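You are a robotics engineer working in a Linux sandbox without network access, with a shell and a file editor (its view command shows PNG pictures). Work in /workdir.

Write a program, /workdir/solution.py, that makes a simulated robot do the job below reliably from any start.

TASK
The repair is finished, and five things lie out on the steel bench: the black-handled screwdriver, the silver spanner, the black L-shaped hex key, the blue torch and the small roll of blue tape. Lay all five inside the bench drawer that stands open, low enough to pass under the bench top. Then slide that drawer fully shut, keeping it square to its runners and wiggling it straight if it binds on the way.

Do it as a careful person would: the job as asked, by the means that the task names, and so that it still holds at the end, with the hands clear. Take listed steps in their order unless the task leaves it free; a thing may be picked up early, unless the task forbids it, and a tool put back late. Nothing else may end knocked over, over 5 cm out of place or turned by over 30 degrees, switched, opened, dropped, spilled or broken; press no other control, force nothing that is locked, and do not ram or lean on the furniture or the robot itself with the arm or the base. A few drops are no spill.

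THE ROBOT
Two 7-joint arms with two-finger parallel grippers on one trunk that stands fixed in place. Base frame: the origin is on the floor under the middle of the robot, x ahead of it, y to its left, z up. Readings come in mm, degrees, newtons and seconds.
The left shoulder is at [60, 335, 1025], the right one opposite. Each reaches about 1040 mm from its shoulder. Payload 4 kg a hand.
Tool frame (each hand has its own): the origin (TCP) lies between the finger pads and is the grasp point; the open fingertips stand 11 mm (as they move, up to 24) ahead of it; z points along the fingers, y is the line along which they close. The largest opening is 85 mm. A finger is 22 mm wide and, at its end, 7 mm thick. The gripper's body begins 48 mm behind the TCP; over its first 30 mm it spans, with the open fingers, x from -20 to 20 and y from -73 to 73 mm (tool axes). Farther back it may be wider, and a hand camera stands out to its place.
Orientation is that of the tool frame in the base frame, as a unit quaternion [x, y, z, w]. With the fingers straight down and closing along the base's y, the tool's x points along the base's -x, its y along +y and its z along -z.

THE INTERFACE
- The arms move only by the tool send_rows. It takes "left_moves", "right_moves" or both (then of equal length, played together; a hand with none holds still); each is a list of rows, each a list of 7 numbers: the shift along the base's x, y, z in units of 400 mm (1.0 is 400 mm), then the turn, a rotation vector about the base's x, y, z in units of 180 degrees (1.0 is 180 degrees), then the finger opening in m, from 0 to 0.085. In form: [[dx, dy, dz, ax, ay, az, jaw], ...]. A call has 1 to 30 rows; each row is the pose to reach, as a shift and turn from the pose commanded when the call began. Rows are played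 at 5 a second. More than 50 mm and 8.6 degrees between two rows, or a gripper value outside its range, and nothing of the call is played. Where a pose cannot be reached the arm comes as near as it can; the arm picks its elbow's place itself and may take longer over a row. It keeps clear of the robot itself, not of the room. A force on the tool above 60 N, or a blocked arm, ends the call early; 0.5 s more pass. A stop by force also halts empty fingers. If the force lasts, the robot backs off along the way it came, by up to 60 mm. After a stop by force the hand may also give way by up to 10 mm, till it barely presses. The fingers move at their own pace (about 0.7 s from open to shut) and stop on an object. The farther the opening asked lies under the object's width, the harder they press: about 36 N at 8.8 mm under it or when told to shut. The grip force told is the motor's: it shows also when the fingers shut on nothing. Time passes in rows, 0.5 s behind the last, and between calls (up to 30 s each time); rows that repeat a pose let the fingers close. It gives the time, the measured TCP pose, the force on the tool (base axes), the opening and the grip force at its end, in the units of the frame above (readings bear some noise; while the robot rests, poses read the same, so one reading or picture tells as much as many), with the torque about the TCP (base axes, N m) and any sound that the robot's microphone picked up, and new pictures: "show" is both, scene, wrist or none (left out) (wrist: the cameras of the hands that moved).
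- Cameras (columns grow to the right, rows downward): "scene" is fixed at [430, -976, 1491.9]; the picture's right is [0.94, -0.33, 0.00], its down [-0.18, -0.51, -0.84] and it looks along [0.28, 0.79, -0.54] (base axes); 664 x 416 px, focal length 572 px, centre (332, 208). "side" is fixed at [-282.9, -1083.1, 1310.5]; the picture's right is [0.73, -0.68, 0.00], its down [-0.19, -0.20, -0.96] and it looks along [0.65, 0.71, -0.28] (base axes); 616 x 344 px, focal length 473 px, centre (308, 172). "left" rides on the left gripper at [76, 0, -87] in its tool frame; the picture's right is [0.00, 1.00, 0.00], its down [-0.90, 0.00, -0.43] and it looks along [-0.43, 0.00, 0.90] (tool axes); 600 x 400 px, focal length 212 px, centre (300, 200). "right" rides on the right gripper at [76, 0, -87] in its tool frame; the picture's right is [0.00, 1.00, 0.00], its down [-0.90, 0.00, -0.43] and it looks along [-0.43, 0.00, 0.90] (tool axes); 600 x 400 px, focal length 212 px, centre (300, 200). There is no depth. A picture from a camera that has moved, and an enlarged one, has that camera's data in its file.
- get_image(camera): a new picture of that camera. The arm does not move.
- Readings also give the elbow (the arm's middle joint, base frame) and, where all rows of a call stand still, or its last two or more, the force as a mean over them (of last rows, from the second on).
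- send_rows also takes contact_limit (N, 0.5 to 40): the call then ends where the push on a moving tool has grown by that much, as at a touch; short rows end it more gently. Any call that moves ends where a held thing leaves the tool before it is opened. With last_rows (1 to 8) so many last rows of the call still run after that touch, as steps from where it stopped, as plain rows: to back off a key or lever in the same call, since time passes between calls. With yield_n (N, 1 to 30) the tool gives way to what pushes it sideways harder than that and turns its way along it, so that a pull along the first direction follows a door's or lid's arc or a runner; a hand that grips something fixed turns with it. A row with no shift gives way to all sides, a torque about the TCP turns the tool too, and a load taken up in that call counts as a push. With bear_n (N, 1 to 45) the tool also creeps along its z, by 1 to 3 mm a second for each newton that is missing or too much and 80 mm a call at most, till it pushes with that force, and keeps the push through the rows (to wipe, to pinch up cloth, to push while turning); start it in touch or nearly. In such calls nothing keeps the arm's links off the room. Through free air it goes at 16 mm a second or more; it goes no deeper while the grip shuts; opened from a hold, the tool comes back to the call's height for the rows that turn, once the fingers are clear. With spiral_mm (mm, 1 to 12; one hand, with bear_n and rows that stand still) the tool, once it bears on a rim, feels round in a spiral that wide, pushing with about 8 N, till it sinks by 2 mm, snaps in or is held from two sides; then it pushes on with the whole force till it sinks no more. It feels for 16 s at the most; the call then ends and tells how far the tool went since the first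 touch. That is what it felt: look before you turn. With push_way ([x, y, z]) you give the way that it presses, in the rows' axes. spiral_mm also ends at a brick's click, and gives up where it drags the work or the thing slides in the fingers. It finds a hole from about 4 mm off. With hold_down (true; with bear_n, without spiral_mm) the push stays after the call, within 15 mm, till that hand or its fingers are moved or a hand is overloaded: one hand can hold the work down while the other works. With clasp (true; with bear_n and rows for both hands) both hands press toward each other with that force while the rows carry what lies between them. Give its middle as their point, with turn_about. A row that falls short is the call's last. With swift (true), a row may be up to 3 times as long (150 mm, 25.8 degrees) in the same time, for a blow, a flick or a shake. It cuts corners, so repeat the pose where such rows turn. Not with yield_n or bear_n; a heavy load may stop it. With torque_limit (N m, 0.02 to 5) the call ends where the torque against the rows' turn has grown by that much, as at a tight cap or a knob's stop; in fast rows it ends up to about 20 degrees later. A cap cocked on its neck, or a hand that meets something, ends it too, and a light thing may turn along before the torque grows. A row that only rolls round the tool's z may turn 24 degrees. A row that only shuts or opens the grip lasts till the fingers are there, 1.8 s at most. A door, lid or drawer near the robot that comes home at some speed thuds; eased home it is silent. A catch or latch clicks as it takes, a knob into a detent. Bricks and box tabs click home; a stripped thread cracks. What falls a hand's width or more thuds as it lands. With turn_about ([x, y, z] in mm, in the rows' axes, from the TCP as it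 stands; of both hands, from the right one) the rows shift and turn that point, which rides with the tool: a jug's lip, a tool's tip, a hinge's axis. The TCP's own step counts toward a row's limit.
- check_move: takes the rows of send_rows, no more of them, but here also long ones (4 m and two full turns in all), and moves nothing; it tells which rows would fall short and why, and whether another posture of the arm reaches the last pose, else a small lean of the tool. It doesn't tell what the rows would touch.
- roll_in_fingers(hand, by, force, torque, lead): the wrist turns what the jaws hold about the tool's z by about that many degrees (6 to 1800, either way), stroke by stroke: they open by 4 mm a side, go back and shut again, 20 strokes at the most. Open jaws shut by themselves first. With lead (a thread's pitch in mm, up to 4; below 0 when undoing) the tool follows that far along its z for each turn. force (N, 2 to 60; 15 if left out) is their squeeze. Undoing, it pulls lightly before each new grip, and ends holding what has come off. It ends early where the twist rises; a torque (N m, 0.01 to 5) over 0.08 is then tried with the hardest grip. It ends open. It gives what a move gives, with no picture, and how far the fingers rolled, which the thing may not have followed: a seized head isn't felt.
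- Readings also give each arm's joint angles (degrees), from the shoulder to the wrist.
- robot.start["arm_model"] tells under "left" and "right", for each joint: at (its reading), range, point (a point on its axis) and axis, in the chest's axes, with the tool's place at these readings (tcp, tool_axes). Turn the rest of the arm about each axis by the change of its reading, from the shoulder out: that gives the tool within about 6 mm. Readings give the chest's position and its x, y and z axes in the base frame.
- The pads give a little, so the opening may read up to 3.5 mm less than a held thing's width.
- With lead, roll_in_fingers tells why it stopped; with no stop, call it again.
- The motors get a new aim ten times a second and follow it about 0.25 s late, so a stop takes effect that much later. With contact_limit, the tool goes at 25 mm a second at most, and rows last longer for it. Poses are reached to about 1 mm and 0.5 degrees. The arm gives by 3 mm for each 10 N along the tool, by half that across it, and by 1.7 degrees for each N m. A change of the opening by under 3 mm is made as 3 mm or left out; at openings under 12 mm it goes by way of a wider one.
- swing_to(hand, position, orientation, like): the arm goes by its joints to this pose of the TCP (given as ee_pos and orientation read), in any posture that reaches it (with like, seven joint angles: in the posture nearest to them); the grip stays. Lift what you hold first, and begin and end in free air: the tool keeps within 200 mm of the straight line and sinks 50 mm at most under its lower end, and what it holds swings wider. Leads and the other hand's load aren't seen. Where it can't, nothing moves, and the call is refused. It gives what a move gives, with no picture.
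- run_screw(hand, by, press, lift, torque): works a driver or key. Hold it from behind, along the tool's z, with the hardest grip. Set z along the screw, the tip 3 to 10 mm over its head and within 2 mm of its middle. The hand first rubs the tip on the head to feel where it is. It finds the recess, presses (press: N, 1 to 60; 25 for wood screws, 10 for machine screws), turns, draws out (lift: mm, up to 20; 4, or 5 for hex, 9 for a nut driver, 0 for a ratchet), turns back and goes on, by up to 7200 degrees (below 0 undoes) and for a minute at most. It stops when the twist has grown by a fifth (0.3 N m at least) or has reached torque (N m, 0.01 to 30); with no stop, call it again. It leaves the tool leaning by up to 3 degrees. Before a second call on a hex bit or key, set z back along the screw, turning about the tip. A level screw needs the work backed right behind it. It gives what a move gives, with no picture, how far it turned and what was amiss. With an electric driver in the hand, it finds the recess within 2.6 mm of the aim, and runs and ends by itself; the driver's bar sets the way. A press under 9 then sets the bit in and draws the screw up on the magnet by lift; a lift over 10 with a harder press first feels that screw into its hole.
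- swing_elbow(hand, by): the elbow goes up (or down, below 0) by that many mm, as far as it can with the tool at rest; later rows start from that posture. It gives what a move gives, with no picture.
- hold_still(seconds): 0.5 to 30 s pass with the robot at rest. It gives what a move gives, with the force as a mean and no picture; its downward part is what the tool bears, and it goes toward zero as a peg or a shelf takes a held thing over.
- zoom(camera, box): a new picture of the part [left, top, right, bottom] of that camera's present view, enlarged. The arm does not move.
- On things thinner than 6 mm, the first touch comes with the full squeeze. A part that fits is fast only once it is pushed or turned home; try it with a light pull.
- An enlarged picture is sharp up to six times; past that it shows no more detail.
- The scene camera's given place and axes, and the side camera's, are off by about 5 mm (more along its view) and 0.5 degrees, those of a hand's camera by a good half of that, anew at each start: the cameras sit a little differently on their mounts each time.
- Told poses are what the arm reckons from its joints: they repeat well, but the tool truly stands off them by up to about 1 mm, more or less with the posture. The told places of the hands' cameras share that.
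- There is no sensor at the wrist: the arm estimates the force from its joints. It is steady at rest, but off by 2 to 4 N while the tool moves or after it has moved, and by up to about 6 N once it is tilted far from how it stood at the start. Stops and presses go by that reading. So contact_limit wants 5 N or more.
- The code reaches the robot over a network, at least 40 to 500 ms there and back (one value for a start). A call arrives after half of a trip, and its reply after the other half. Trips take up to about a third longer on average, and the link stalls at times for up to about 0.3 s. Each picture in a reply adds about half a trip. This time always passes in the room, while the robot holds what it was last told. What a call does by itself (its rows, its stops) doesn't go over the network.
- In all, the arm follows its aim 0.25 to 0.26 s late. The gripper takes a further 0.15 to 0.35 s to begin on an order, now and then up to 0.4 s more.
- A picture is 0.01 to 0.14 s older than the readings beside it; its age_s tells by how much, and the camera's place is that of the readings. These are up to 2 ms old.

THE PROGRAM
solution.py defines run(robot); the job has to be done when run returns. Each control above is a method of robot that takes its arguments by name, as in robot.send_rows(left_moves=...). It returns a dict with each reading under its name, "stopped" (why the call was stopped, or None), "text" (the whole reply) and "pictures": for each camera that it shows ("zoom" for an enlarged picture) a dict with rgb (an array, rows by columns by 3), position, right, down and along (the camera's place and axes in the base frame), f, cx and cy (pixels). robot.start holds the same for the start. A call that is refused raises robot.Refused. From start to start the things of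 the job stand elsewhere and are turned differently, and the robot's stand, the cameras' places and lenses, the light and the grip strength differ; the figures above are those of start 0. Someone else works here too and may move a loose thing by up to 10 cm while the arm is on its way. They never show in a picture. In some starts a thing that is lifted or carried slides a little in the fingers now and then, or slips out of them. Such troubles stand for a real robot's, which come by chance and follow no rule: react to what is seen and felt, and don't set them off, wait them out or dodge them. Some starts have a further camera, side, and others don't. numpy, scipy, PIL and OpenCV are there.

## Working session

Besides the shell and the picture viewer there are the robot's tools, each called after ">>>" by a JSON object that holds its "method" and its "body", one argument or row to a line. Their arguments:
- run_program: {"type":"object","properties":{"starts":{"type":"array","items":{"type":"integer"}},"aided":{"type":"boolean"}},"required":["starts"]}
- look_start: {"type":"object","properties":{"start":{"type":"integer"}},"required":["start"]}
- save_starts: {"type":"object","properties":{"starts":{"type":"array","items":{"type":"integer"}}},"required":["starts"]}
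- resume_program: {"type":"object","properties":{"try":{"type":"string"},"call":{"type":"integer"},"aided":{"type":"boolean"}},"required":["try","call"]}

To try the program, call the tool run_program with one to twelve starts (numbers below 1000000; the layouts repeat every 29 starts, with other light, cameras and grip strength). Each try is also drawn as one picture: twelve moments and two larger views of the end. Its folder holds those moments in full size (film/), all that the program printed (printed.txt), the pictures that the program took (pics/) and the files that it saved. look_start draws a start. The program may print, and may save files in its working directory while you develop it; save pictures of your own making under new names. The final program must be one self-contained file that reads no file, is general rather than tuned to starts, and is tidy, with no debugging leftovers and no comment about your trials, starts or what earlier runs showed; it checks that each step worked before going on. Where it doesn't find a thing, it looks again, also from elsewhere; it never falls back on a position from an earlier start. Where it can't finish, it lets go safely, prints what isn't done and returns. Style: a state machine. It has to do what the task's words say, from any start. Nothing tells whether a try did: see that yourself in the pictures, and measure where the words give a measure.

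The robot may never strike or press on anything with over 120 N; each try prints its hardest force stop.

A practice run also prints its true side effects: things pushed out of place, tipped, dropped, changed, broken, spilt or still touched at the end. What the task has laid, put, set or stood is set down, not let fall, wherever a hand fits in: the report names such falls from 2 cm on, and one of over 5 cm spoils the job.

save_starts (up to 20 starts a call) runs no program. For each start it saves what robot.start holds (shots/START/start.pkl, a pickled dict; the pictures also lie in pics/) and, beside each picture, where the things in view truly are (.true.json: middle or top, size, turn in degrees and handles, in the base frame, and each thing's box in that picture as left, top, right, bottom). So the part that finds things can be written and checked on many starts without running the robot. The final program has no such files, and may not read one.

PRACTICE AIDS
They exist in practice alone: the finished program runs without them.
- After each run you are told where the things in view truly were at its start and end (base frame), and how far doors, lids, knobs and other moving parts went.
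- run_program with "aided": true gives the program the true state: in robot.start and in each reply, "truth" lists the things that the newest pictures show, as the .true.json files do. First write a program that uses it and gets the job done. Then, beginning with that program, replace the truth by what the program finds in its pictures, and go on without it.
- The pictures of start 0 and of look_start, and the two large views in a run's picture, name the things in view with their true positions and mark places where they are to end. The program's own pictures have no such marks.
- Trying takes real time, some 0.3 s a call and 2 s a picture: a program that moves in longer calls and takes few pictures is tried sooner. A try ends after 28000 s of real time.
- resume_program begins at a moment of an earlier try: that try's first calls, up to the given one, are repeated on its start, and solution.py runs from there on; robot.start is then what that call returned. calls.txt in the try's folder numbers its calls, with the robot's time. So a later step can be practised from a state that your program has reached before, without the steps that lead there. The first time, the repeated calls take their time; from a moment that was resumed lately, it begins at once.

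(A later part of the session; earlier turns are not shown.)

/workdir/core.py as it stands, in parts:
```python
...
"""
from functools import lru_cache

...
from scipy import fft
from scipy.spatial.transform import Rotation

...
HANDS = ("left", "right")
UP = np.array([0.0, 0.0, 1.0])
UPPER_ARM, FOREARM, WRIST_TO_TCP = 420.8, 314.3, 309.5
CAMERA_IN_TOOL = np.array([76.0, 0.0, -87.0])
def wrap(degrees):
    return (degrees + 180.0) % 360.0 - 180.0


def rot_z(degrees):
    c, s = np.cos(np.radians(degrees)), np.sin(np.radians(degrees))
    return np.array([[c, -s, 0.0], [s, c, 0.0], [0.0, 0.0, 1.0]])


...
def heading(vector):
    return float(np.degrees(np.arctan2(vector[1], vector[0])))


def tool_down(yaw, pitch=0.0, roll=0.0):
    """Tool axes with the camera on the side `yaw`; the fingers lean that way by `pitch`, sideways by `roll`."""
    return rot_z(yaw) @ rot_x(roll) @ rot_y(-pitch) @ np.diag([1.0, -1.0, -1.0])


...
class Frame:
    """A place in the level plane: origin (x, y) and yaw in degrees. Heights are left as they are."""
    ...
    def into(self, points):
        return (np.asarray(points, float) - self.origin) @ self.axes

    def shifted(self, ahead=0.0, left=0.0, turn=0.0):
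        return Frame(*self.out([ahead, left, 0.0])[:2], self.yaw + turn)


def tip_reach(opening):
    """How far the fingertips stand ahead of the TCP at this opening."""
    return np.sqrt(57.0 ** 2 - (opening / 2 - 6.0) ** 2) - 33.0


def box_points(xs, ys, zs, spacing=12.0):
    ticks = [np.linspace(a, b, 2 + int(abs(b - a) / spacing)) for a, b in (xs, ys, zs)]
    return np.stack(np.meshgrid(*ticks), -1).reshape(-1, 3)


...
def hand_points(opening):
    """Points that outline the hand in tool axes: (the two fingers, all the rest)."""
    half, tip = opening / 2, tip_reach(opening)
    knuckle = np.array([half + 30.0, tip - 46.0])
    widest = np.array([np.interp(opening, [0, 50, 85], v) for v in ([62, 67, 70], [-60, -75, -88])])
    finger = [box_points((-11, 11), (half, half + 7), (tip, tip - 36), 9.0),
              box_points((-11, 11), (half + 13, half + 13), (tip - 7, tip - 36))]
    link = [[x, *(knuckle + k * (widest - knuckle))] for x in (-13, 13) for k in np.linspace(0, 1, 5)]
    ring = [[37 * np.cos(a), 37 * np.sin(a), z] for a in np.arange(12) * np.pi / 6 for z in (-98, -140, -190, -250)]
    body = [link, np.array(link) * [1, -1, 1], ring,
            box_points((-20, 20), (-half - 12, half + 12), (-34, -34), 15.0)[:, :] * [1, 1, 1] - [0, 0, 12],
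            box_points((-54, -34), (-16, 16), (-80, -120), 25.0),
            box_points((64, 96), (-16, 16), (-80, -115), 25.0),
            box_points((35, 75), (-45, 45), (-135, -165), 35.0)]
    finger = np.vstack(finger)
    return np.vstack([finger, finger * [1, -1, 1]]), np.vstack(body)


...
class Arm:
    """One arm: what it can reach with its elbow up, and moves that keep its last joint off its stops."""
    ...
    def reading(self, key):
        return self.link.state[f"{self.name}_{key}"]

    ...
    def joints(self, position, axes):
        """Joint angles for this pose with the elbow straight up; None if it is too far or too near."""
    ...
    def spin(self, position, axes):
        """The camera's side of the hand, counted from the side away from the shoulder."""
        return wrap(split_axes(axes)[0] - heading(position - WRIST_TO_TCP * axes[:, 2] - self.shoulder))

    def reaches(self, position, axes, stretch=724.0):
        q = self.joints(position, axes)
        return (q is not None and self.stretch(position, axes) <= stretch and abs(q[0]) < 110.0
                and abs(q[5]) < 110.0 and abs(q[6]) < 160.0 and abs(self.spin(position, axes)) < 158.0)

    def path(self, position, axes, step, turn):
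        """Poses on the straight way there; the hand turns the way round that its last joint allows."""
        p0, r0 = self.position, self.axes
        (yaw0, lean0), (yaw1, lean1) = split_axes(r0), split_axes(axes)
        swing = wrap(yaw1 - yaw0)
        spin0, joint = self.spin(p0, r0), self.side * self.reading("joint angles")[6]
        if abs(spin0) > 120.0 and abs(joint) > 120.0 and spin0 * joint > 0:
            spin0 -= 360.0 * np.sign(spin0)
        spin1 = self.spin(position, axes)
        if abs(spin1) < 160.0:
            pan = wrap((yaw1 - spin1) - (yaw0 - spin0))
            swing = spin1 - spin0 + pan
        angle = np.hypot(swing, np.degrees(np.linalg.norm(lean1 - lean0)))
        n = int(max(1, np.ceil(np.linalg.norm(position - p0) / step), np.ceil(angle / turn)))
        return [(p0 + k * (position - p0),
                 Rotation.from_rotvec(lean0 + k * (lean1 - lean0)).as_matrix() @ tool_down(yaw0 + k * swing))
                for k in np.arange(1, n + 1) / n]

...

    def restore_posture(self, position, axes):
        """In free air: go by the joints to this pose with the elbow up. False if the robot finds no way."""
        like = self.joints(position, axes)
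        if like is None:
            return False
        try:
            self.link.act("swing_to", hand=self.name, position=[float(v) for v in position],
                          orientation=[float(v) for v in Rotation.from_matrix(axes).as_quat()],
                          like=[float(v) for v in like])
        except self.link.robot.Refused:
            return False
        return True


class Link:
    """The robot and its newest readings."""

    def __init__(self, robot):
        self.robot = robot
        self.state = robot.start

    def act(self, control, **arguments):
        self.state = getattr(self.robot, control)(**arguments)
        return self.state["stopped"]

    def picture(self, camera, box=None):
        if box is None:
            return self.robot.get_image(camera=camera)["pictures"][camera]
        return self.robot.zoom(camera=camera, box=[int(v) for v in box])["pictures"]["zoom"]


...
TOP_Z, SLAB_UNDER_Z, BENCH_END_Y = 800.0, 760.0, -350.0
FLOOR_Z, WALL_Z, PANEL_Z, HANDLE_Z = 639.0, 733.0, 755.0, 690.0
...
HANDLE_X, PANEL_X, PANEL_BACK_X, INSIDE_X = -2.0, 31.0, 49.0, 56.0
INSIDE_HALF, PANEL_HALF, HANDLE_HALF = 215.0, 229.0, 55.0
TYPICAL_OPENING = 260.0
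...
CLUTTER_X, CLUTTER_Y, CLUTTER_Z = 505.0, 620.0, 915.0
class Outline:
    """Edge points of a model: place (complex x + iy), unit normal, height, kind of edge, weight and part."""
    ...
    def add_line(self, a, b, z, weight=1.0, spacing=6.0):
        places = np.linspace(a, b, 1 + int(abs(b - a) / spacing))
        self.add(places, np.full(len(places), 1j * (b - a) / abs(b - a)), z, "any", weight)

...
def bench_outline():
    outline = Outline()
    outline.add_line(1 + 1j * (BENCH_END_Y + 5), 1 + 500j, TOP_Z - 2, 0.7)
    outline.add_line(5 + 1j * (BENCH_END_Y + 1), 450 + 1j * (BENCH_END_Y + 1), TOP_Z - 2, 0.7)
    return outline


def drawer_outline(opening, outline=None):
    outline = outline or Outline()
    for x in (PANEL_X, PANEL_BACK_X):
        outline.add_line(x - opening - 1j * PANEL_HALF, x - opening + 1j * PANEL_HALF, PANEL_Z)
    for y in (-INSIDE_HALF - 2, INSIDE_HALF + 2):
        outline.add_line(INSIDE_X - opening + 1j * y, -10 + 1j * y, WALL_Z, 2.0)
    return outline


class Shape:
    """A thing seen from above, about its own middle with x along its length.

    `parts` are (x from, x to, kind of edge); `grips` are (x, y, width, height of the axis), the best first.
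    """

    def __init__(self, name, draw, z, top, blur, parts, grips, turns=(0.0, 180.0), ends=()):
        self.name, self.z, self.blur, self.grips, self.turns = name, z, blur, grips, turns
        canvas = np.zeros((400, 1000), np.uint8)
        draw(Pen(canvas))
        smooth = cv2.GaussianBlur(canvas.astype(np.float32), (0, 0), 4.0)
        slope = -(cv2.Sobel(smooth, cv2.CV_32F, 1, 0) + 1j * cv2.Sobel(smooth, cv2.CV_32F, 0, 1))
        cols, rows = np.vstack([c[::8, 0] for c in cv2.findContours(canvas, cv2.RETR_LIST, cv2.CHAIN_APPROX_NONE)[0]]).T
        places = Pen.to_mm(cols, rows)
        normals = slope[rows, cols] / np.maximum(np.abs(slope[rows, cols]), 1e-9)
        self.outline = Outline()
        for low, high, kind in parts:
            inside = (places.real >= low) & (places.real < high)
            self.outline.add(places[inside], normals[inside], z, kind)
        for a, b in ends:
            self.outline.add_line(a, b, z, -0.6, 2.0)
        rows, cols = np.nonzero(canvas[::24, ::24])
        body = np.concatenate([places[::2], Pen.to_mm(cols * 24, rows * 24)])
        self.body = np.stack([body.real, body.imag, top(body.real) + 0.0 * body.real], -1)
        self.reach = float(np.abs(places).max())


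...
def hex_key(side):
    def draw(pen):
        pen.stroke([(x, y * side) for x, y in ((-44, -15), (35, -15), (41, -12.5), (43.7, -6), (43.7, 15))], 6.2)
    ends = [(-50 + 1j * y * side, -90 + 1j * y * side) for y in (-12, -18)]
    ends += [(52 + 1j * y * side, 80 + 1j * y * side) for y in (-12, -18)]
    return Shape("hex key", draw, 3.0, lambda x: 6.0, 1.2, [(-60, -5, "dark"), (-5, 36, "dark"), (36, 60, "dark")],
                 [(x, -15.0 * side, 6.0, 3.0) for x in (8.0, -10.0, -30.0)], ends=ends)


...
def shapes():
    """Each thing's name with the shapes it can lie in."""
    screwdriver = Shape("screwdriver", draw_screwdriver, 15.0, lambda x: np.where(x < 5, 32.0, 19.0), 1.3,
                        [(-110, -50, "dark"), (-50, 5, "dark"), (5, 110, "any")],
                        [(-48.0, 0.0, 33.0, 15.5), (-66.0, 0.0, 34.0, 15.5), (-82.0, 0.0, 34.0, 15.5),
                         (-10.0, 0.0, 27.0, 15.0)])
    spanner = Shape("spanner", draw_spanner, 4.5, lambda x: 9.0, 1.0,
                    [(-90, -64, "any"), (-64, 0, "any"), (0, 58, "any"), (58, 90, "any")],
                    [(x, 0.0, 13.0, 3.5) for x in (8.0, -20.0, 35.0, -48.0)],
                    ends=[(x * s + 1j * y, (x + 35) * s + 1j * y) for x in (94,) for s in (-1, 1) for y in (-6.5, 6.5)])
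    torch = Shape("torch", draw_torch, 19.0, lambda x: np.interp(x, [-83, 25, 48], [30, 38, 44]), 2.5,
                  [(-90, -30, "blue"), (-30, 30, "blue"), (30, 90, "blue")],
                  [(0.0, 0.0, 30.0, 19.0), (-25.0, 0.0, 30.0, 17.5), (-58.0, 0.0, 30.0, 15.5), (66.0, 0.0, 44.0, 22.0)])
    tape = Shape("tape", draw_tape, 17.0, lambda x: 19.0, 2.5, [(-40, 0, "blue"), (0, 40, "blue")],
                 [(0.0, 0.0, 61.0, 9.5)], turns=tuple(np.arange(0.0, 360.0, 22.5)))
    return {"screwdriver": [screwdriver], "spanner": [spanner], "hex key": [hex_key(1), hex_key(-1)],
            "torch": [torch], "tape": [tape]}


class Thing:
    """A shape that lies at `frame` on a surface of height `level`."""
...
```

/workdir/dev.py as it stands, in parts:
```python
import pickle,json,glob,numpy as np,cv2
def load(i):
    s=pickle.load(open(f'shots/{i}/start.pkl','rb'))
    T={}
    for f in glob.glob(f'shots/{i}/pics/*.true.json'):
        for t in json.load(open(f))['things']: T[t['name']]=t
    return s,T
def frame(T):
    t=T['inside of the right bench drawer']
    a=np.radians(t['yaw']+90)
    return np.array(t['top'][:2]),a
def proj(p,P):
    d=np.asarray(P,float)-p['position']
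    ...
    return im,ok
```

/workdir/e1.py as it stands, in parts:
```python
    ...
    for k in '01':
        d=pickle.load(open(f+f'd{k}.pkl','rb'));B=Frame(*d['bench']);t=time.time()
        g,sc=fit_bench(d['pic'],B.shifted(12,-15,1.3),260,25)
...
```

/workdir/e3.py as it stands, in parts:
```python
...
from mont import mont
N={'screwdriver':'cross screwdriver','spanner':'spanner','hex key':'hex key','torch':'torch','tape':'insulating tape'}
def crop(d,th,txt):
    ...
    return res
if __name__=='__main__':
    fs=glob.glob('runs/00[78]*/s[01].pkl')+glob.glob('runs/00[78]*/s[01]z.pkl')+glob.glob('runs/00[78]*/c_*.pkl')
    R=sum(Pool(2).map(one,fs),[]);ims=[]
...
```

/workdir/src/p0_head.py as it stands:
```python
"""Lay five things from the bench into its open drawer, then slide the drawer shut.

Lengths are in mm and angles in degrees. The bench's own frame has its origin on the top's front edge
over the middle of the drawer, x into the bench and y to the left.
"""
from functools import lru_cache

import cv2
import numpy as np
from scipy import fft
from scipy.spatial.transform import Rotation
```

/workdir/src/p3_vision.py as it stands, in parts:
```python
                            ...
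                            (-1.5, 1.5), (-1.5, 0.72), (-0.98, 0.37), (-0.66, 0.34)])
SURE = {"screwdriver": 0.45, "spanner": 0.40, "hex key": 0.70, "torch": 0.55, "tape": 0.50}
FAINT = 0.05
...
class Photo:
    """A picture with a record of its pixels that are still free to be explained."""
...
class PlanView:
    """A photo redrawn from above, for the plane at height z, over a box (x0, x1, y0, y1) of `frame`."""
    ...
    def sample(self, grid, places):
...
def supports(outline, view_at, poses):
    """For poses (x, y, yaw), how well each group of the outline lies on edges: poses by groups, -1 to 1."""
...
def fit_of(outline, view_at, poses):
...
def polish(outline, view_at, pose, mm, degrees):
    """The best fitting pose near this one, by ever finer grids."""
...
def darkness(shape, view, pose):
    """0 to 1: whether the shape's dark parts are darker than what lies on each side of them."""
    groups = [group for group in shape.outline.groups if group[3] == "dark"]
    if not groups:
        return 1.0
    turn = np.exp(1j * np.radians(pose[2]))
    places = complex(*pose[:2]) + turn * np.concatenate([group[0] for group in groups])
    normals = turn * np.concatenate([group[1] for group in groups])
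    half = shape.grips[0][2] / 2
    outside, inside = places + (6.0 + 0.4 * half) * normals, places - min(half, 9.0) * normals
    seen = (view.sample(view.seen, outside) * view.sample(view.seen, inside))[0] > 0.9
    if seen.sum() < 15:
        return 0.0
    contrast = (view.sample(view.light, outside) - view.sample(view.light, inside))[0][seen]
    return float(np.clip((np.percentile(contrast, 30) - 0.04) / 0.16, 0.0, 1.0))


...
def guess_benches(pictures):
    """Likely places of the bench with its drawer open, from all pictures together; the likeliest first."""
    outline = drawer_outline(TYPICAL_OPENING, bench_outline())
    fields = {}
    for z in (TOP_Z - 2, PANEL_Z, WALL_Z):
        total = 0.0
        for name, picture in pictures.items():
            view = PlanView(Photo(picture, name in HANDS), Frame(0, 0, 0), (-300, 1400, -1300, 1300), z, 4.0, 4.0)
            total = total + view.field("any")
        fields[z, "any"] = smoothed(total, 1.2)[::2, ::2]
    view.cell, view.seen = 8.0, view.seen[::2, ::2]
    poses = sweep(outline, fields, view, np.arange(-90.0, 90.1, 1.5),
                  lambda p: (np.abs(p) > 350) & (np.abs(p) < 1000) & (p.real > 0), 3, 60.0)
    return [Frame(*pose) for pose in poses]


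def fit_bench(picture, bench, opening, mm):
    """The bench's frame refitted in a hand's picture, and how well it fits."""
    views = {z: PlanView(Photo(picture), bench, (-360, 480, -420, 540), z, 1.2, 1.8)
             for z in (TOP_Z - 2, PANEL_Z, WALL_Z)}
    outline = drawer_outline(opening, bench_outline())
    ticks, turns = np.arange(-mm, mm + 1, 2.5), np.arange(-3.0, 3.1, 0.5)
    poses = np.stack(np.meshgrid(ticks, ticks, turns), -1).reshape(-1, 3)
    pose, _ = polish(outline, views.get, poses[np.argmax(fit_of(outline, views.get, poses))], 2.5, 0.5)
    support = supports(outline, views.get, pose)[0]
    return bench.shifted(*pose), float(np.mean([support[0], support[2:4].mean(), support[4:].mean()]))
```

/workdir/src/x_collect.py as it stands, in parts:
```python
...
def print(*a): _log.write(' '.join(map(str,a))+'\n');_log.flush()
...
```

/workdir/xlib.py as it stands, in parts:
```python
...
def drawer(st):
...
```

```bash
cd /workdir; python3 - <<'E'
s=open('src/p2_model.py').read()
s=s.replace('''    outline.add_line(1 + 1j * (BENCH_END_Y + 5), 1 + 500j, TOP_Z - 2, 0.7)
''','''    outline.add_line(2 + 1j * (BENCH_END_Y + 5), 2 + 500j, TOP_Z - 2, 0.7)
''')
a=s.index('def drawer_outline');b=s.index('class Shape')
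s=s[:a]+'''def add_side_walls(outline, opening):
    for y in (-INSIDE_HALF - 2, INSIDE_HALF + 2):
        outline.add_line(INSIDE_X - opening + 1j * y, -10 + 1j * y, WALL_Z, 2.0)
    return outline


def add_panel(outline, opening):
    for x in (PANEL_X, PANEL_BACK_X):
        outline.add_line(x - opening - 1j * PANEL_HALF, x - opening + 1j * PANEL_HALF, PANEL_Z)
    return outline


# A place to take a thing by: its point, the way the thing runs there, its width, the height of its axis,
# and whether it is near enough to the thing's weight to carry it into the drawer.
Hold = namedtuple("Hold", "x y along width height balanced")


'''+s[b:]
s=s.replace("`parts` are (x from, x to, kind of edge); `grips` are (x, y, width, height of the axis), the best first.","`parts` are (x from, x to, kind of edge), `holds` come best first, and `ends` are lines past the\n    thing's ends where no edge should go on.")
s=s.replace("parts, grips, turns","parts, holds, turns").replace("self.grips, self.turns = name, z, blur, grips, turns","self.holds, self.turns = name, z, blur, holds, turns\n        self.flat = z < 6.0")
s=s.replace("[(x, -15.0 * side, 6.0, 3.0) for x in (8.0, -10.0, -30.0)], ends=ends)","[Hold(x, -15.0 * side, 0.0, 6.0, 3.0, True) for x in (8.0, -10.0)]\n                 + [Hold(-32.0, -15.0 * side, 0.0, 6.0, 3.0, False), Hold(43.7, 7.0 * side, 90.0, 6.0, 3.0, False)],\n                 ends=ends)")
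s=s.replace('''[(-48.0, 0.0, 33.0, 15.5), (-66.0, 0.0, 34.0, 15.5), (-82.0, 0.0, 34.0, 15.5),
                         (-10.0, 0.0, 27.0, 15.0)])''','''[Hold(-46.0, 0.0, 0.0, 33.0, 15.5, True), Hold(-62.0, 0.0, 0.0, 34.0, 15.5, True),
                         Hold(-80.0, 0.0, 0.0, 34.0, 15.5, False), Hold(-10.0, 0.0, 0.0, 27.0, 15.0, False)])''')
s=s.replace("[(x, 0.0, 13.0, 3.5) for x in (8.0, -20.0, 35.0, -48.0)]","[Hold(x, 0.0, 0.0, 13.0, 3.5, abs(x) < 30) for x in (6.0, -14.0, 26.0, 42.0, -46.0)]")
s=s.replace("[(0.0, 0.0, 30.0, 19.0), (-25.0, 0.0, 30.0, 17.5), (-58.0, 0.0, 30.0, 15.5), (66.0, 0.0, 44.0, 22.0)])","[Hold(2.0, 0.0, 0.0, 30.0, 19.0, True), Hold(-18.0, 0.0, 0.0, 30.0, 18.0, True),\n                   Hold(-58.0, 0.0, 0.0, 30.0, 15.5, False), Hold(66.0, 0.0, 0.0, 44.0, 22.0, False)])")
s=s.replace("[(0.0, 0.0, 61.0, 9.5)], turns=tuple(np.arange(0.0, 360.0, 22.5))","[Hold(0.0, 0.0, 0.0, 61.0, 11.0, True)], turns=tuple(np.arange(0.0, 360.0, 15.0))")
s=s.replace("for x in (94,) for s in (-1, 1)","for s in (-1, 1)").replace("(x * s + 1j * y, (x + 35) * s + 1j * y)","(94 * s + 1j * y, 129 * s + 1j * y)")
open('src/p2_model.py','w').write(s)

s=open('src/p3_vision.py').read()
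s=s.replace("shape.grips[0][2] / 2","shape.holds[0].width / 2")
s=s.replace("drawer_outline(TYPICAL_OPENING, bench_outline())","add_panel(add_side_walls(bench_outline(), TYPICAL_OPENING), TYPICAL_OPENING)")
a=s.index('def fit_bench')
s=s[:a]+'''def fit_bench(picture, bench, mm):
    """From a hand's picture over the drawer: the bench's frame, how far the drawer is open, and the fit."""
    photo = Photo(picture)
    views = {z: PlanView(photo, bench, (-360, 480, -420, 540), z, 1.2, 1.8)
             for z in (TOP_Z - 2, SLAB_UNDER_Z, PANEL_Z, WALL_Z)}
    outline = add_side_walls(bench_outline(), TYPICAL_OPENING - 60.0)
    outline.add_line(1 - 220j, 1 + 220j, SLAB_UNDER_Z, 0.7)
    ticks, turns = np.arange(-mm, mm + 1, 2.5), np.arange(-3.0, 3.1, 0.5)
    poses = np.stack(np.meshgrid(ticks, ticks, turns), -1).reshape(-1, 3)
    pose, _ = polish(outline, views.get, poses[np.argmax(fit_of(outline, views.get, poses))], 2.5, 0.5)
    openings = np.arange(120.0, 345.0)
    slid = np.outer(openings, [-np.cos(np.radians(pose[2])), -np.sin(np.radians(pose[2])), 0.0])
    opening = float(openings[np.argmax(fit_of(add_panel(Outline(), 0.0), views.get, pose + slid))])
    pose, _ = polish(add_panel(outline, opening), views.get, pose, 1.5, 0.6)
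    support = supports(outline, views.get, pose)[0]
    return bench.shifted(*pose), opening, float(min(support[0], support[2:4].mean(), support[5:].mean()))


def refit(thing, picture):
    """A thing fitted again near its place, by the part of it that shows; its score is per visible edge."""
    shape, pad = thing.shape, thing.shape.reach + 30.0
    photo = Photo(picture)
    view = PlanView(photo, thing.frame, (-pad, pad, -pad, pad), thing.level + shape.z, 0.6, shape.blur)
    pose, fit = polish(shape.outline, lambda _: view, (0, 0, 0), 4.5, 0.0 if shape.name == "tape" else 1.5)
    places = np.concatenate([group[0] for group in shape.outline.groups if group[4] > 0])
    visible = float(view.sample(view.seen, places).mean())
    return Thing(shape, thing.frame.shifted(*pose), thing.level, fit / max(visible, 0.3))


'''
open('src/p3_vision.py','w').write(s)
s=open('src/p0_head.py').read()
s=s.replace("from functools","from collections import Counter, namedtuple\nfrom functools").replace("from scipy.spatial.transform","from scipy.spatial.distance import cdist\nfrom scipy.spatial.transform")
open('src/p0_head.py','w').write(s)
s=open('src/p1_arm.py').read()
s=s.replace("            box_points((-20, 20), (-half - 12, half + 12), (-34, -34), 15.0)[:, :] * [1, 1, 1] - [0, 0, 12],\n","            box_points((-20, 20), (-half - 12, half + 12), (-44, -44), 15.0),\n")
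s=s.replace("abs(joint) > 120.0","abs(joint) > 90.0")
a=s.index("    def restore_posture");b=s.index("class Link")
s=s[:a]+'''    def raise_elbow(self):
        """Bring the elbow back up if it has drifted to the side."""
        q = self.joints(self.position, self.axes)
        if q is not None:
            sunk = self.shoulder[2] + UPPER_ARM * np.cos(np.radians(q[1])) - self.reading("elbow")[2]
            if sunk > 20.0:
                try:
                    self.link.act("swing_elbow", hand=self.name, by=float(sunk))
                except self.link.robot.Refused:
                    pass

    def pulled_in(self, position, axes, stretch=722.0):
        """This position, brought level toward the shoulder as far as the arm's length asks."""
        wrist = position - WRIST_TO_TCP * axes[:, 2] - self.shoulder
        out = np.hypot(*wrist[:2])
        excess = out - np.sqrt(max(stretch ** 2 - wrist[2] ** 2, 0.0))
        return position - max(excess, 0.0) * wrist * [1, 1, 0] / out


'''+s[b:]
s=s.replace("    return np.stack(np.meshgrid(*ticks), -1).reshape(-1, 3)","    return np.unique(np.stack(np.meshgrid(*ticks), -1).reshape(-1, 3), axis=0)")
open('src/p1_arm.py','w').write(s)
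E
cat > src/p4_plan.py <<'E'
# ---------------------------------------------------------------- planning

STAND_OFF, LIFT = 45.0, 62.0
# Where each thing goes: (row, y of its middle). Row 0 is along the drawer's front, row 1 by the bench.
SLOTS = {"screwdriver": (0, 100.0), "spanner": (1, 110.0), "hex key": (1, -40.0), "tape": (1, -165.0),
         "torch": (0, -105.0)}


def gap_to_things(points, things):
    """The least room between these points and the things, over them or beside them."""
    gap = 99.0
    for thing in things:
        body = thing.body
        near = points[(points[:, 2] < body[:, 2].max() + 30.0)
                      & (np.hypot(*(points - thing.middle)[:, :2].T) < thing.shape.reach + 30.0)]
        if len(near):
            gap = min(gap, np.maximum(cdist(near[:, :2], body[:, :2]), near[:, 2:] - body[:, 2]).min())
    return float(gap)


def gap_to_clutter(points, bench):
    x, y, z = bench.into(points).T
    return float(np.maximum(np.minimum(CLUTTER_X - x, CLUTTER_Y - y), z - CLUTTER_Z).min())


def gaps_in_drawer(local, opening, spots):
    """For points (bench axes) let straight down at each spot (x, y): the least room to slab, panel and walls."""
    gaps = np.full(len(spots), 99.0)
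    for axis, sign, limit, top in ((0, 1, 0.0, TOP_Z), (0, -1, opening - PANEL_BACK_X, PANEL_Z),
                                   (0, -1, opening - INSIDE_X, WALL_Z), (1, 1, INSIDE_HALF, WALL_Z),
                                   (1, -1, INSIDE_HALF, WALL_Z)):
        low = local[local[:, 2] < top + 8.0]
        if len(low):
            gaps = np.minimum(gaps, limit - (sign * low[:, axis]).max() - sign * spots[:, axis])
    return gaps


def hand_at(position, axes, opening):
    fingers, body = hand_points(float(np.round(opening)))
    return fingers @ axes.T + position, body @ axes.T + position


class Grip:
    """One way for one arm to take a thing, as deep as the surface under it allows."""

    def __init__(self, arm, thing, hold, turn, pitch, roll, play):
        self.arm, self.thing, self.hold, self.turn, self.pitch, self.roll = arm, thing, hold, turn, pitch, roll
        self.opening = min(85.0, hold.width + 2 * play)
        self.axes = tool_down(thing.frame.yaw + hold.along + turn, pitch, roll)
        across, sideways, sinking = np.abs(self.axes[2])
        room = hold.height - (0.4 if thing.shape.flat else 2.5) - 10.0 * across
        self.ahead = max([5.0] + [tip_reach(w) - (room - (w / 2 + 7.0) * sideways) / sinking
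                                  for w in (hold.width, self.opening)])
        self.depth = tip_reach(hold.width) - self.ahead + 10.0 * across
        self.position = thing.frame.out([hold.x, hold.y, thing.level + hold.height]) - self.ahead * self.axes[:, 2]
        self.above = self.position - STAND_OFF * self.axes[:, 2]
        self.firm = hold.balanced and abs(pitch) <= 20.0 and (thing.shape.flat or self.depth > 6.5)
        self.gap = 0.0

    def carrying(self, frame, level):
        """The tool's pose when the thing, so held, lies at `frame`; a sideways lean is taken out on the way."""
        axes = tool_down(frame.yaw + self.hold.along + self.turn, self.pitch, self.roll if not self.firm else 0.0)
        return frame.out([self.hold.x, self.hold.y, level + self.hold.height]) - self.ahead * axes[:, 2], axes

    @property
    def release(self):
        return min(85.0, self.hold.width + 11.0)


def plan_grips(thing, arms, others, bench, active):
    """Yield the grips that are in reach and clear of everything, the best first."""
    shape, options = thing.shape, []
    rolls = (0,) if shape.name == "tape" else (0, 4, -4, 8, -8) if shape.flat else (0, 6, -6, 12, -12, 18, -18, 24, -24)
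    for (rank, hold), turn, pitch, roll in product(enumerate(shape.holds), shape.turns,
                                                   (0, 10, -10, 20, 30, 40, 50), rolls):
        for play in (12.0, 7.0):
            grip = Grip(None, thing, hold, turn, pitch, roll, play)
            if grip.depth < (-0.5 if shape.flat else 2.5):
                continue
            for arm in arms:
                stretch = max(arm.stretch(grip.position, grip.axes), arm.stretch(grip.above, grip.axes))
                if stretch < 730.0:
                    cost = (8.0 * rank + 0.7 * abs(pitch) + (2.5 if shape.flat else 1.2) * abs(roll) + 3.0 * (12.0 - play)
                            + 0.4 * max(stretch - 705.0, 0.0) + 0.01 * stretch + 100.0 * (not grip.firm)
                            + abs(arm.spin(grip.position, grip.axes)) / 30.0 + 3.0 * (arm is not active))
                    options.append((cost, arm, (hold, turn, pitch, roll, play)))
    tight = []
    for _, arm, choice in sorted(options, key=lambda option: option[0]):
        grip = Grip(arm, thing, *choice)
        if not (arm.reaches(grip.position, grip.axes, 730.0) and arm.reaches(grip.above, grip.axes, 730.0)):
            continue
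        fingers, body = hand_at(grip.position, grip.axes, grip.opening)
        if body[:, 2].min() < thing.level + 8.0 or gap_to_things(body, [thing]) < 4.0:
            continue
        points = np.vstack([fingers, body, fingers - 20.0 * grip.axes[:, 2]])
        if thing.level < TOP_Z:
            fixed = gaps_in_drawer(bench.into(points), bench.opening, np.zeros((1, 2)))[0] - 3.0
        else:
            fixed = gap_to_clutter(points, bench)
        grip.gap = min(gap_to_things(points, others), fixed)
        if grip.gap >= 7.0:
            yield grip
        elif fixed > 2.0 and grip.gap > 0.5:
            tight.append(grip)
    yield from sorted(tight, key=lambda g: -g.gap)


def plan_slot(grip, laid, bench, shunned=()):
    """Where in the drawer the thing, so held, can be let straight down: a Thing there, or None."""
    shape = grip.thing.shape
    row, y = SLOTS[shape.name]
    rows = (INSIDE_X - bench.opening + 76.0, -75.0)
    spots = np.stack(np.meshgrid(np.arange(-bench.opening, -30.0, 3.0), np.arange(-195.0, 196.0, 6.0)), -1).reshape(-1, 2)
    for spot in shunned:
        spots = spots[np.hypot(*(spots - spot).T) > 25.0]
    options = []
    for yaw in np.arange(-180.0, 180.0, 15.0):
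        frame = Frame(0.0, 0.0, yaw - grip.hold.along - grip.turn)
        position, axes = grip.carrying(frame, FLOOR_Z)
        body = Thing(shape, frame, FLOOR_Z).body
        hand = np.vstack(hand_at(position, axes, grip.release))
        gaps = np.minimum(gaps_in_drawer(hand, bench.opening, spots), gaps_in_drawer(body, bench.opening, spots) - 3.0)
        grasped = spots + position[:2] * [1, 0]
        costs = (0.5 * np.abs(grasped[:, 0] - rows[row]) + 0.25 * np.abs(spots[:, 1] - y)
                 + 6.0 * np.maximum(10.0 - gaps, 0.0) + (0.05 if shape.name == "tape" else 0.5) * abs(abs(yaw) - 90.0))
        low = np.vstack([hand[hand[:, 2] < FLOOR_Z + 60.0], body * [1, 1, 0] + FLOOR_Z * UP])
        options += [(cost, spot, frame.yaw, low) for cost, spot in zip(costs[gaps > 5.0], spots[gaps > 5.0])]
    best = (np.inf, None)
    for cost, spot, yaw, low in sorted(options, key=lambda option: option[0]):
        if cost >= best[0]:
            break
        cost += 5.0 * max(8.0 - gap_to_things(bench.out(low + [*spot, 0.0]), laid), 0.0) ** 1.5
        if cost < best[0]:
            frame = bench.shifted(*spot, yaw)
            position, axes = grip.carrying(frame, FLOOR_Z)
            if all(grip.arm.reaches(position + rise * UP, axes) for rise in (0.0, TOP_Z + LIFT - FLOOR_Z)):
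                cost += abs(grip.arm.spin(position, axes)) / 40.0
                best = min(best, (cost, Thing(shape, frame, FLOOR_Z)), key=lambda option: option[0])
    return best[1]


def plan_nearer(grip, others, bench):
    """A free place on the top, near enough for an upright grip, to bring a far thing to; or None."""
    thing, arm = grip.thing, grip.arm
    options = []
    for x, y, turn in product(np.arange(50.0, 400.0, 20.0), np.arange(-290.0, 500.0, 20.0), (0, 25, -25, 50, -50)):
        middle = bench.out([x, y, 0.0])
        out = np.hypot(*(middle - arm.shoulder)[:2])
        way = np.linalg.norm(middle - thing.frame.origin)
        if way > 30.0:
            options.append((way + 3.0 * max(out - 690.0, 0.0) + 0.7 * abs(turn), middle, turn))
    for _, middle, turn in sorted(options, key=lambda option: option[0])[:1500]:
        place = Thing(thing.shape, Frame(*middle[:2], thing.frame.yaw + turn), TOP_Z)
        x, y, _ = bench.into(place.body).T
        if x.min() < 12.0 or y.min() < BENCH_END_Y + 15.0 or x.max() > CLUTTER_X - 40.0:
            continue
        position, axes = grip.carrying(place.frame, TOP_Z)
        points = np.vstack([*hand_at(position, axes, grip.opening), place.body * [1, 1, 0] + TOP_Z * UP])
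        if (arm.reaches(position, axes) and gap_to_things(points, others) > 22.0
                and gap_to_clutter(points, bench) > 7.0):
            return place
    return None


def plan_look(target, distance, yaws, arms):
    """(arm, position, axes) that shows the target well from about this far and as upright as can be; or None."""
    sight = CAMERA_IN_TOOL + distance * np.array([-0.2, 0.0, 0.98])
    options = []
    for (rank, arm), (order, yaw), lean in product(enumerate(arms), enumerate(yaws), range(0, 51, 5)):
        outward = rot_z(heading(target - arm.shoulder)) @ [0.0, -np.radians(lean), 0.0]
        axes = Rotation.from_rotvec(outward).as_matrix() @ tool_down(yaw)
        position = target - axes @ sight
        if position[2] > TOP_Z + 85.0 and arm.reaches(position, axes):
            options.append((lean + 12.0 * rank + 8.0 * order, arm, position, axes))
    return min(options, key=lambda option: option[0])[1:] if options else None


def handle_pose(bench, opening, side, lean):
    """The tool holding the handle's bar in its fingertips, leaning back from the bench."""
    axes = bench.axes @ tool_down(90.0 * side, 0.0, -lean * side)
    return bench.out([HANDLE_X - opening, 0.0, HANDLE_Z]) - 12.0 * axes[:, 2], axes


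class Bench(Frame):
    """The bench's frame, with how far its drawer stands open."""

    def __init__(self, frame, opening):
        super().__init__(*frame.origin[:2], frame.yaw)
        self.opening = opening


E
sed -i 's/^from functools import lru_cache/&\nfrom itertools import product/' src/p0_head.py
cat src/p0_head.py src/p1_arm.py src/p2_model.py src/p3_vision.py src/p4_plan.py > core.py
cat > e4.py <<'E'
from core import *
from dev import load,frame
import time,glob,pickle,sys
N={'screwdriver':'cross screwdriver','spanner':'spanner','hex key':'hex key','tape':'insulating tape','torch':'torch'}
def sim(i,jit=None):
    s,T=load(i);o,a=frame(T);B=Bench(Frame(*o,np.degrees(a)).shifted(-10),260)
    class R: start=s
    l=Link(R);arms=[Arm(l,h) for h in HANDS]
    ly={n:Thing(shapes()[n][0],Frame(*T[t]['centre'][:2],T[t]['yaw']),800) for n,t in N.items()};laid=[];out=[];act=None
    for n in N:
        for rep in range(3):
            oth=[t for k,t in ly.items() if k!=n];done=False
            for k,g in enumerate(plan_grips(ly[n],arms,oth,B,act)):
                if g.firm:
                    p=plan_slot(g,laid,B)
                    if p is None: continue
                    pos,ax=g.carrying(p.frame,639);hand=np.vstack(hand_at(pos,ax,g.release))
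                    gw=gaps_in_drawer(B.into(hand),260,np.zeros((1,2)))[0];gt=gap_to_things(np.vstack([hand,p.body*[1,1,0]+639*UP]),laid)
                    out.append(f"{n[:2]} {g.arm.name[0]}{g.pitch}/{g.roll} g{g.gap:.0f} w{gw:.0f} t{gt:.0f}".replace(' g99','').replace(' t99','').replace('0/0',''));laid.append(p);del ly[n];done=True;break
                p=plan_nearer(g,oth,B)
                if p: out.append(f"[{n[:2]} near {g.arm.name[0]}{g.pitch}/{g.roll} h{g.hold.x:.0f} d{g.depth:.0f}]");ly[n]=p;break
            else: out.append(n+' FAIL');break
            act=g.arm
            if done: break
    hs=[(a.name[0],sd) for a in arms for sd in(1,-1) if all(a.reaches(*handle_pose(B,op,sd,le)) for op,le in((130,35),(60,55),(0,55)))]
    return out,len(hs)
if __name__=='__main__':
    for i in range(29):
        t=time.time();o,h=sim(i);print(i,'|'.join(o),h,f'{time.time()-t:.0f}s')
    print(handle_pose(Frame(0,0,0),0,1,55))
    for f in sorted(glob.glob('runs/00[78]*/'))[:10]:
        o=[]
        for k in '01':
            d=pickle.load(open(f+f'd{k}.pkl','rb'));B=Frame(*d['bench'])
            g,op,sc=fit_bench(d['pic'],B.shifted(12,-15,1.3),25)
            o.append([*B.into(g.origin)[:2],wrap(g.yaw-B.yaw),op,sc,fit_bench(d['pic'],B.shifted(60,-75,1.3),25)[2]])
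        print(np.mean(o,0).round(2),np.array(o)[:,3],end=';')
E
python3 e4.py
```

```text
0 [sc near l20/18 h-46 d6]|sc l w13|sp l1 w13 t9|he r1 w10 t18|ta l1 w12|[to near r40/6 h2 d17]|to r w11 t10 4 1s
1 sc l w13|sp r w13 t8|he r0/-4 w10 t18|ta l1 w11|[to near r30/0 h2 d18]|to r w10 t9 2 0s
2 sc l10/12 w13|sp r w13 t10|he r w10 t18|ta r2 g82 w11|[to near r30/-24 h2 d5]|to r w10 t9 3 0s
3 sc r g81 w13|sp r w13 t12|he r w10 t18|ta l w11|to r20/-18 g89 w7 t5 2 4s
4 sc l w13|sp l w13 t12|he r w10 t8|ta r2 w11|to r1 w10 t9 2 0s
5 sc l w13|sp r2 w13 t9|he r w10 t18|ta l2 g52 w11|to r20/12 w10 t9 4 0s
6 sc l0/6 w13|sp l w13 t12|he r w10 t18|ta l w11|to r0/-12 w11 t6 2 0s
7 sc l w13|sp l w13 t8|he r w10 t16|ta l2 w11|to r2 w10 t9 4 0s
8 sc l w13|sp l g59 w13 t8|he r w10 t16|ta l w11 t31|to r1 w10 t6 2 1s
9 sc l w13|sp l w13 t10|he l w10 t18|ta l1 w11|to l10/18 w14 t9 2 0s
10 sc l w13|sp l w13 t8|he r1 g7 w10 t16|ta r2 g38 w11|to r2 w9 t8 3 1s
11 sc l10/12 w13|sp l g62 w13 t12|he r w10 t8|ta r2 g18 w11|to r1 w10 t9 4 0s
12 sc r2 w16|sp r w13 t15|he r w10 t18|ta r2 g31 w11|to r20/6 g94 w7 t7 3 1s
13 sc l w13|sp l w13 t8|he r w10 t16|ta l w11 t31|to r w11 t7 2 1s
14 sc l0/-6 g64 w13|sp r0/-4 w13 t12|he r w10 t18|ta l1 w12|[to near r40/0 h66 d23]|to r w11 t10 4 0s
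15 [sc near l20/18 h-46 d6]|sc l1 g29 w13|sp r w13 t10|he r w10 t18|[ta near l40/0 h0 d9]|ta l w11|[to near r50/0 h2 d21]|to r w11 t7 4 1s
16 sc l w13|sp l w13 t8|he r w10 t16|[ta near l30/0 h0 d9]|ta l g33 w11 t31|to l0/12 w12 t8 3 0s
17 sc l2 w13|sp r1 w13 t10|he r1 w10 t8|[ta near l40/0 h0 d9]|ta l w11 t25|[to near r50/-12 h2 d14]|to r w8 t8 4 1s
18 sc l w13|sp r1 w13 t10|he r1 w10 t18|[ta near l50/0 h0 d9]|ta l w11|[to near r40/6 h2 d17]|to r w11 t7 4 1s
19 sc l w13|sp l w13 t10|he r g39 w10 t18|ta l2 w11|to r w10 t9 3 0s
20 sc l w13|sp l w13 t10|he r w10 t18|[ta near l30/0 h0 d9]|ta l w11|to r1 w8 t7 2 1s
21 [sc near l50/0 h-46 d16]|sc l1 g56 w13|sp l w13 t10|he r2 g86 w10 t8|ta l2 w11|to r w10 t9 4 0s
22 sc l w13|sp r w13 t10|he r g81 w10 t8|[ta near l50/0 h0 d9]|ta l w11 t25|to r0/6 w8 t8 4 1s
23 sc l w13|sp l g23 w13 t8|he r1 w10 t16|ta l w11 t31|to l2 w11 t8 4 0s
24 sc l w13|sp l w13 t8|he r1 w10 t18|ta l2 g46 w11|to r20/18 g85 w10 t8 2 0s
25 sc l0/-6 w13|sp l w13 t10|he r w10 t16|ta r2 w11|[to near r40/0 h66 d23]|to r w10 t9 4 0s
26 sc l1 w13|sp r w13 t12|[he near l30/0 h8 d2]|he l w10 t8|ta l2 w11|[to near r40/6 h2 d17]|to r w10 t9 4 0s
27 sc r1 w13|sp r w13 t10|he r w10 t8|ta r w11 t25|to r0/-6 w8 t8 3 1s
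28 sc l w13|sp r w13 t8|he r w10 t16|ta r w11 t31|to r w11 t7 2 1s
(array([-1.18298245e+01,  6.01903157e-16,  6.96882917e+02]), array([[ 6.12323400e-17,  5.73576436e-01,  8.19152044e-01],
       [ 1.00000000e+00, -3.51214273e-17, -5.01585965e-17],
       [ 0.00000000e+00,  8.19152044e-01, -5.73576436e-01]]))
[-2.000e+00 -6.300e-01  2.000e-02  2.285e+02  3.400e-01 -5.000e-02] [228. 229.];[ 2.300e-01 -2.200e-01  4.800e-01  2.385e+02  3.400e-01  0.000e+00] [246. 231.];[ 8.400e-01  7.600e-01  6.600e-01  2.425e+02  3.000e-01 -1.000e-02] [251. 234.];[ 1.71e+00  2.00e-01  4.60e-01  2.41e+02  3.00e-01 -4.00e-02] [249. 233.];[ 7.700e-01  9.600e-01  7.100e-01  2.385e+02  3.200e-01 -2.000e-02] [247. 230.];[3.20e-01 1.77e+00 3.80e-01 2.31e+02 3.50e-01 1.00e-02] [231. 231.];[-3.60e-01 -2.39e+00 -2.50e-01  2.30e+02  3.20e-01  2.00e-02] [230. 230.];[-2.140e+00 -4.000e-02 -1.100e-01  2.285e+02  3.500e-01 -5.000e-02] [229. 228.];[-5.10e-01  1.50e-01  1.00e-01  2.31e+02  3.20e-01 -2.00e-02] [231. 231.];[ 3.700e-01  1.980e+00  8.600e-01  2.385e+02  3.000e-01 -3.000e-02] [246. 231.];
```

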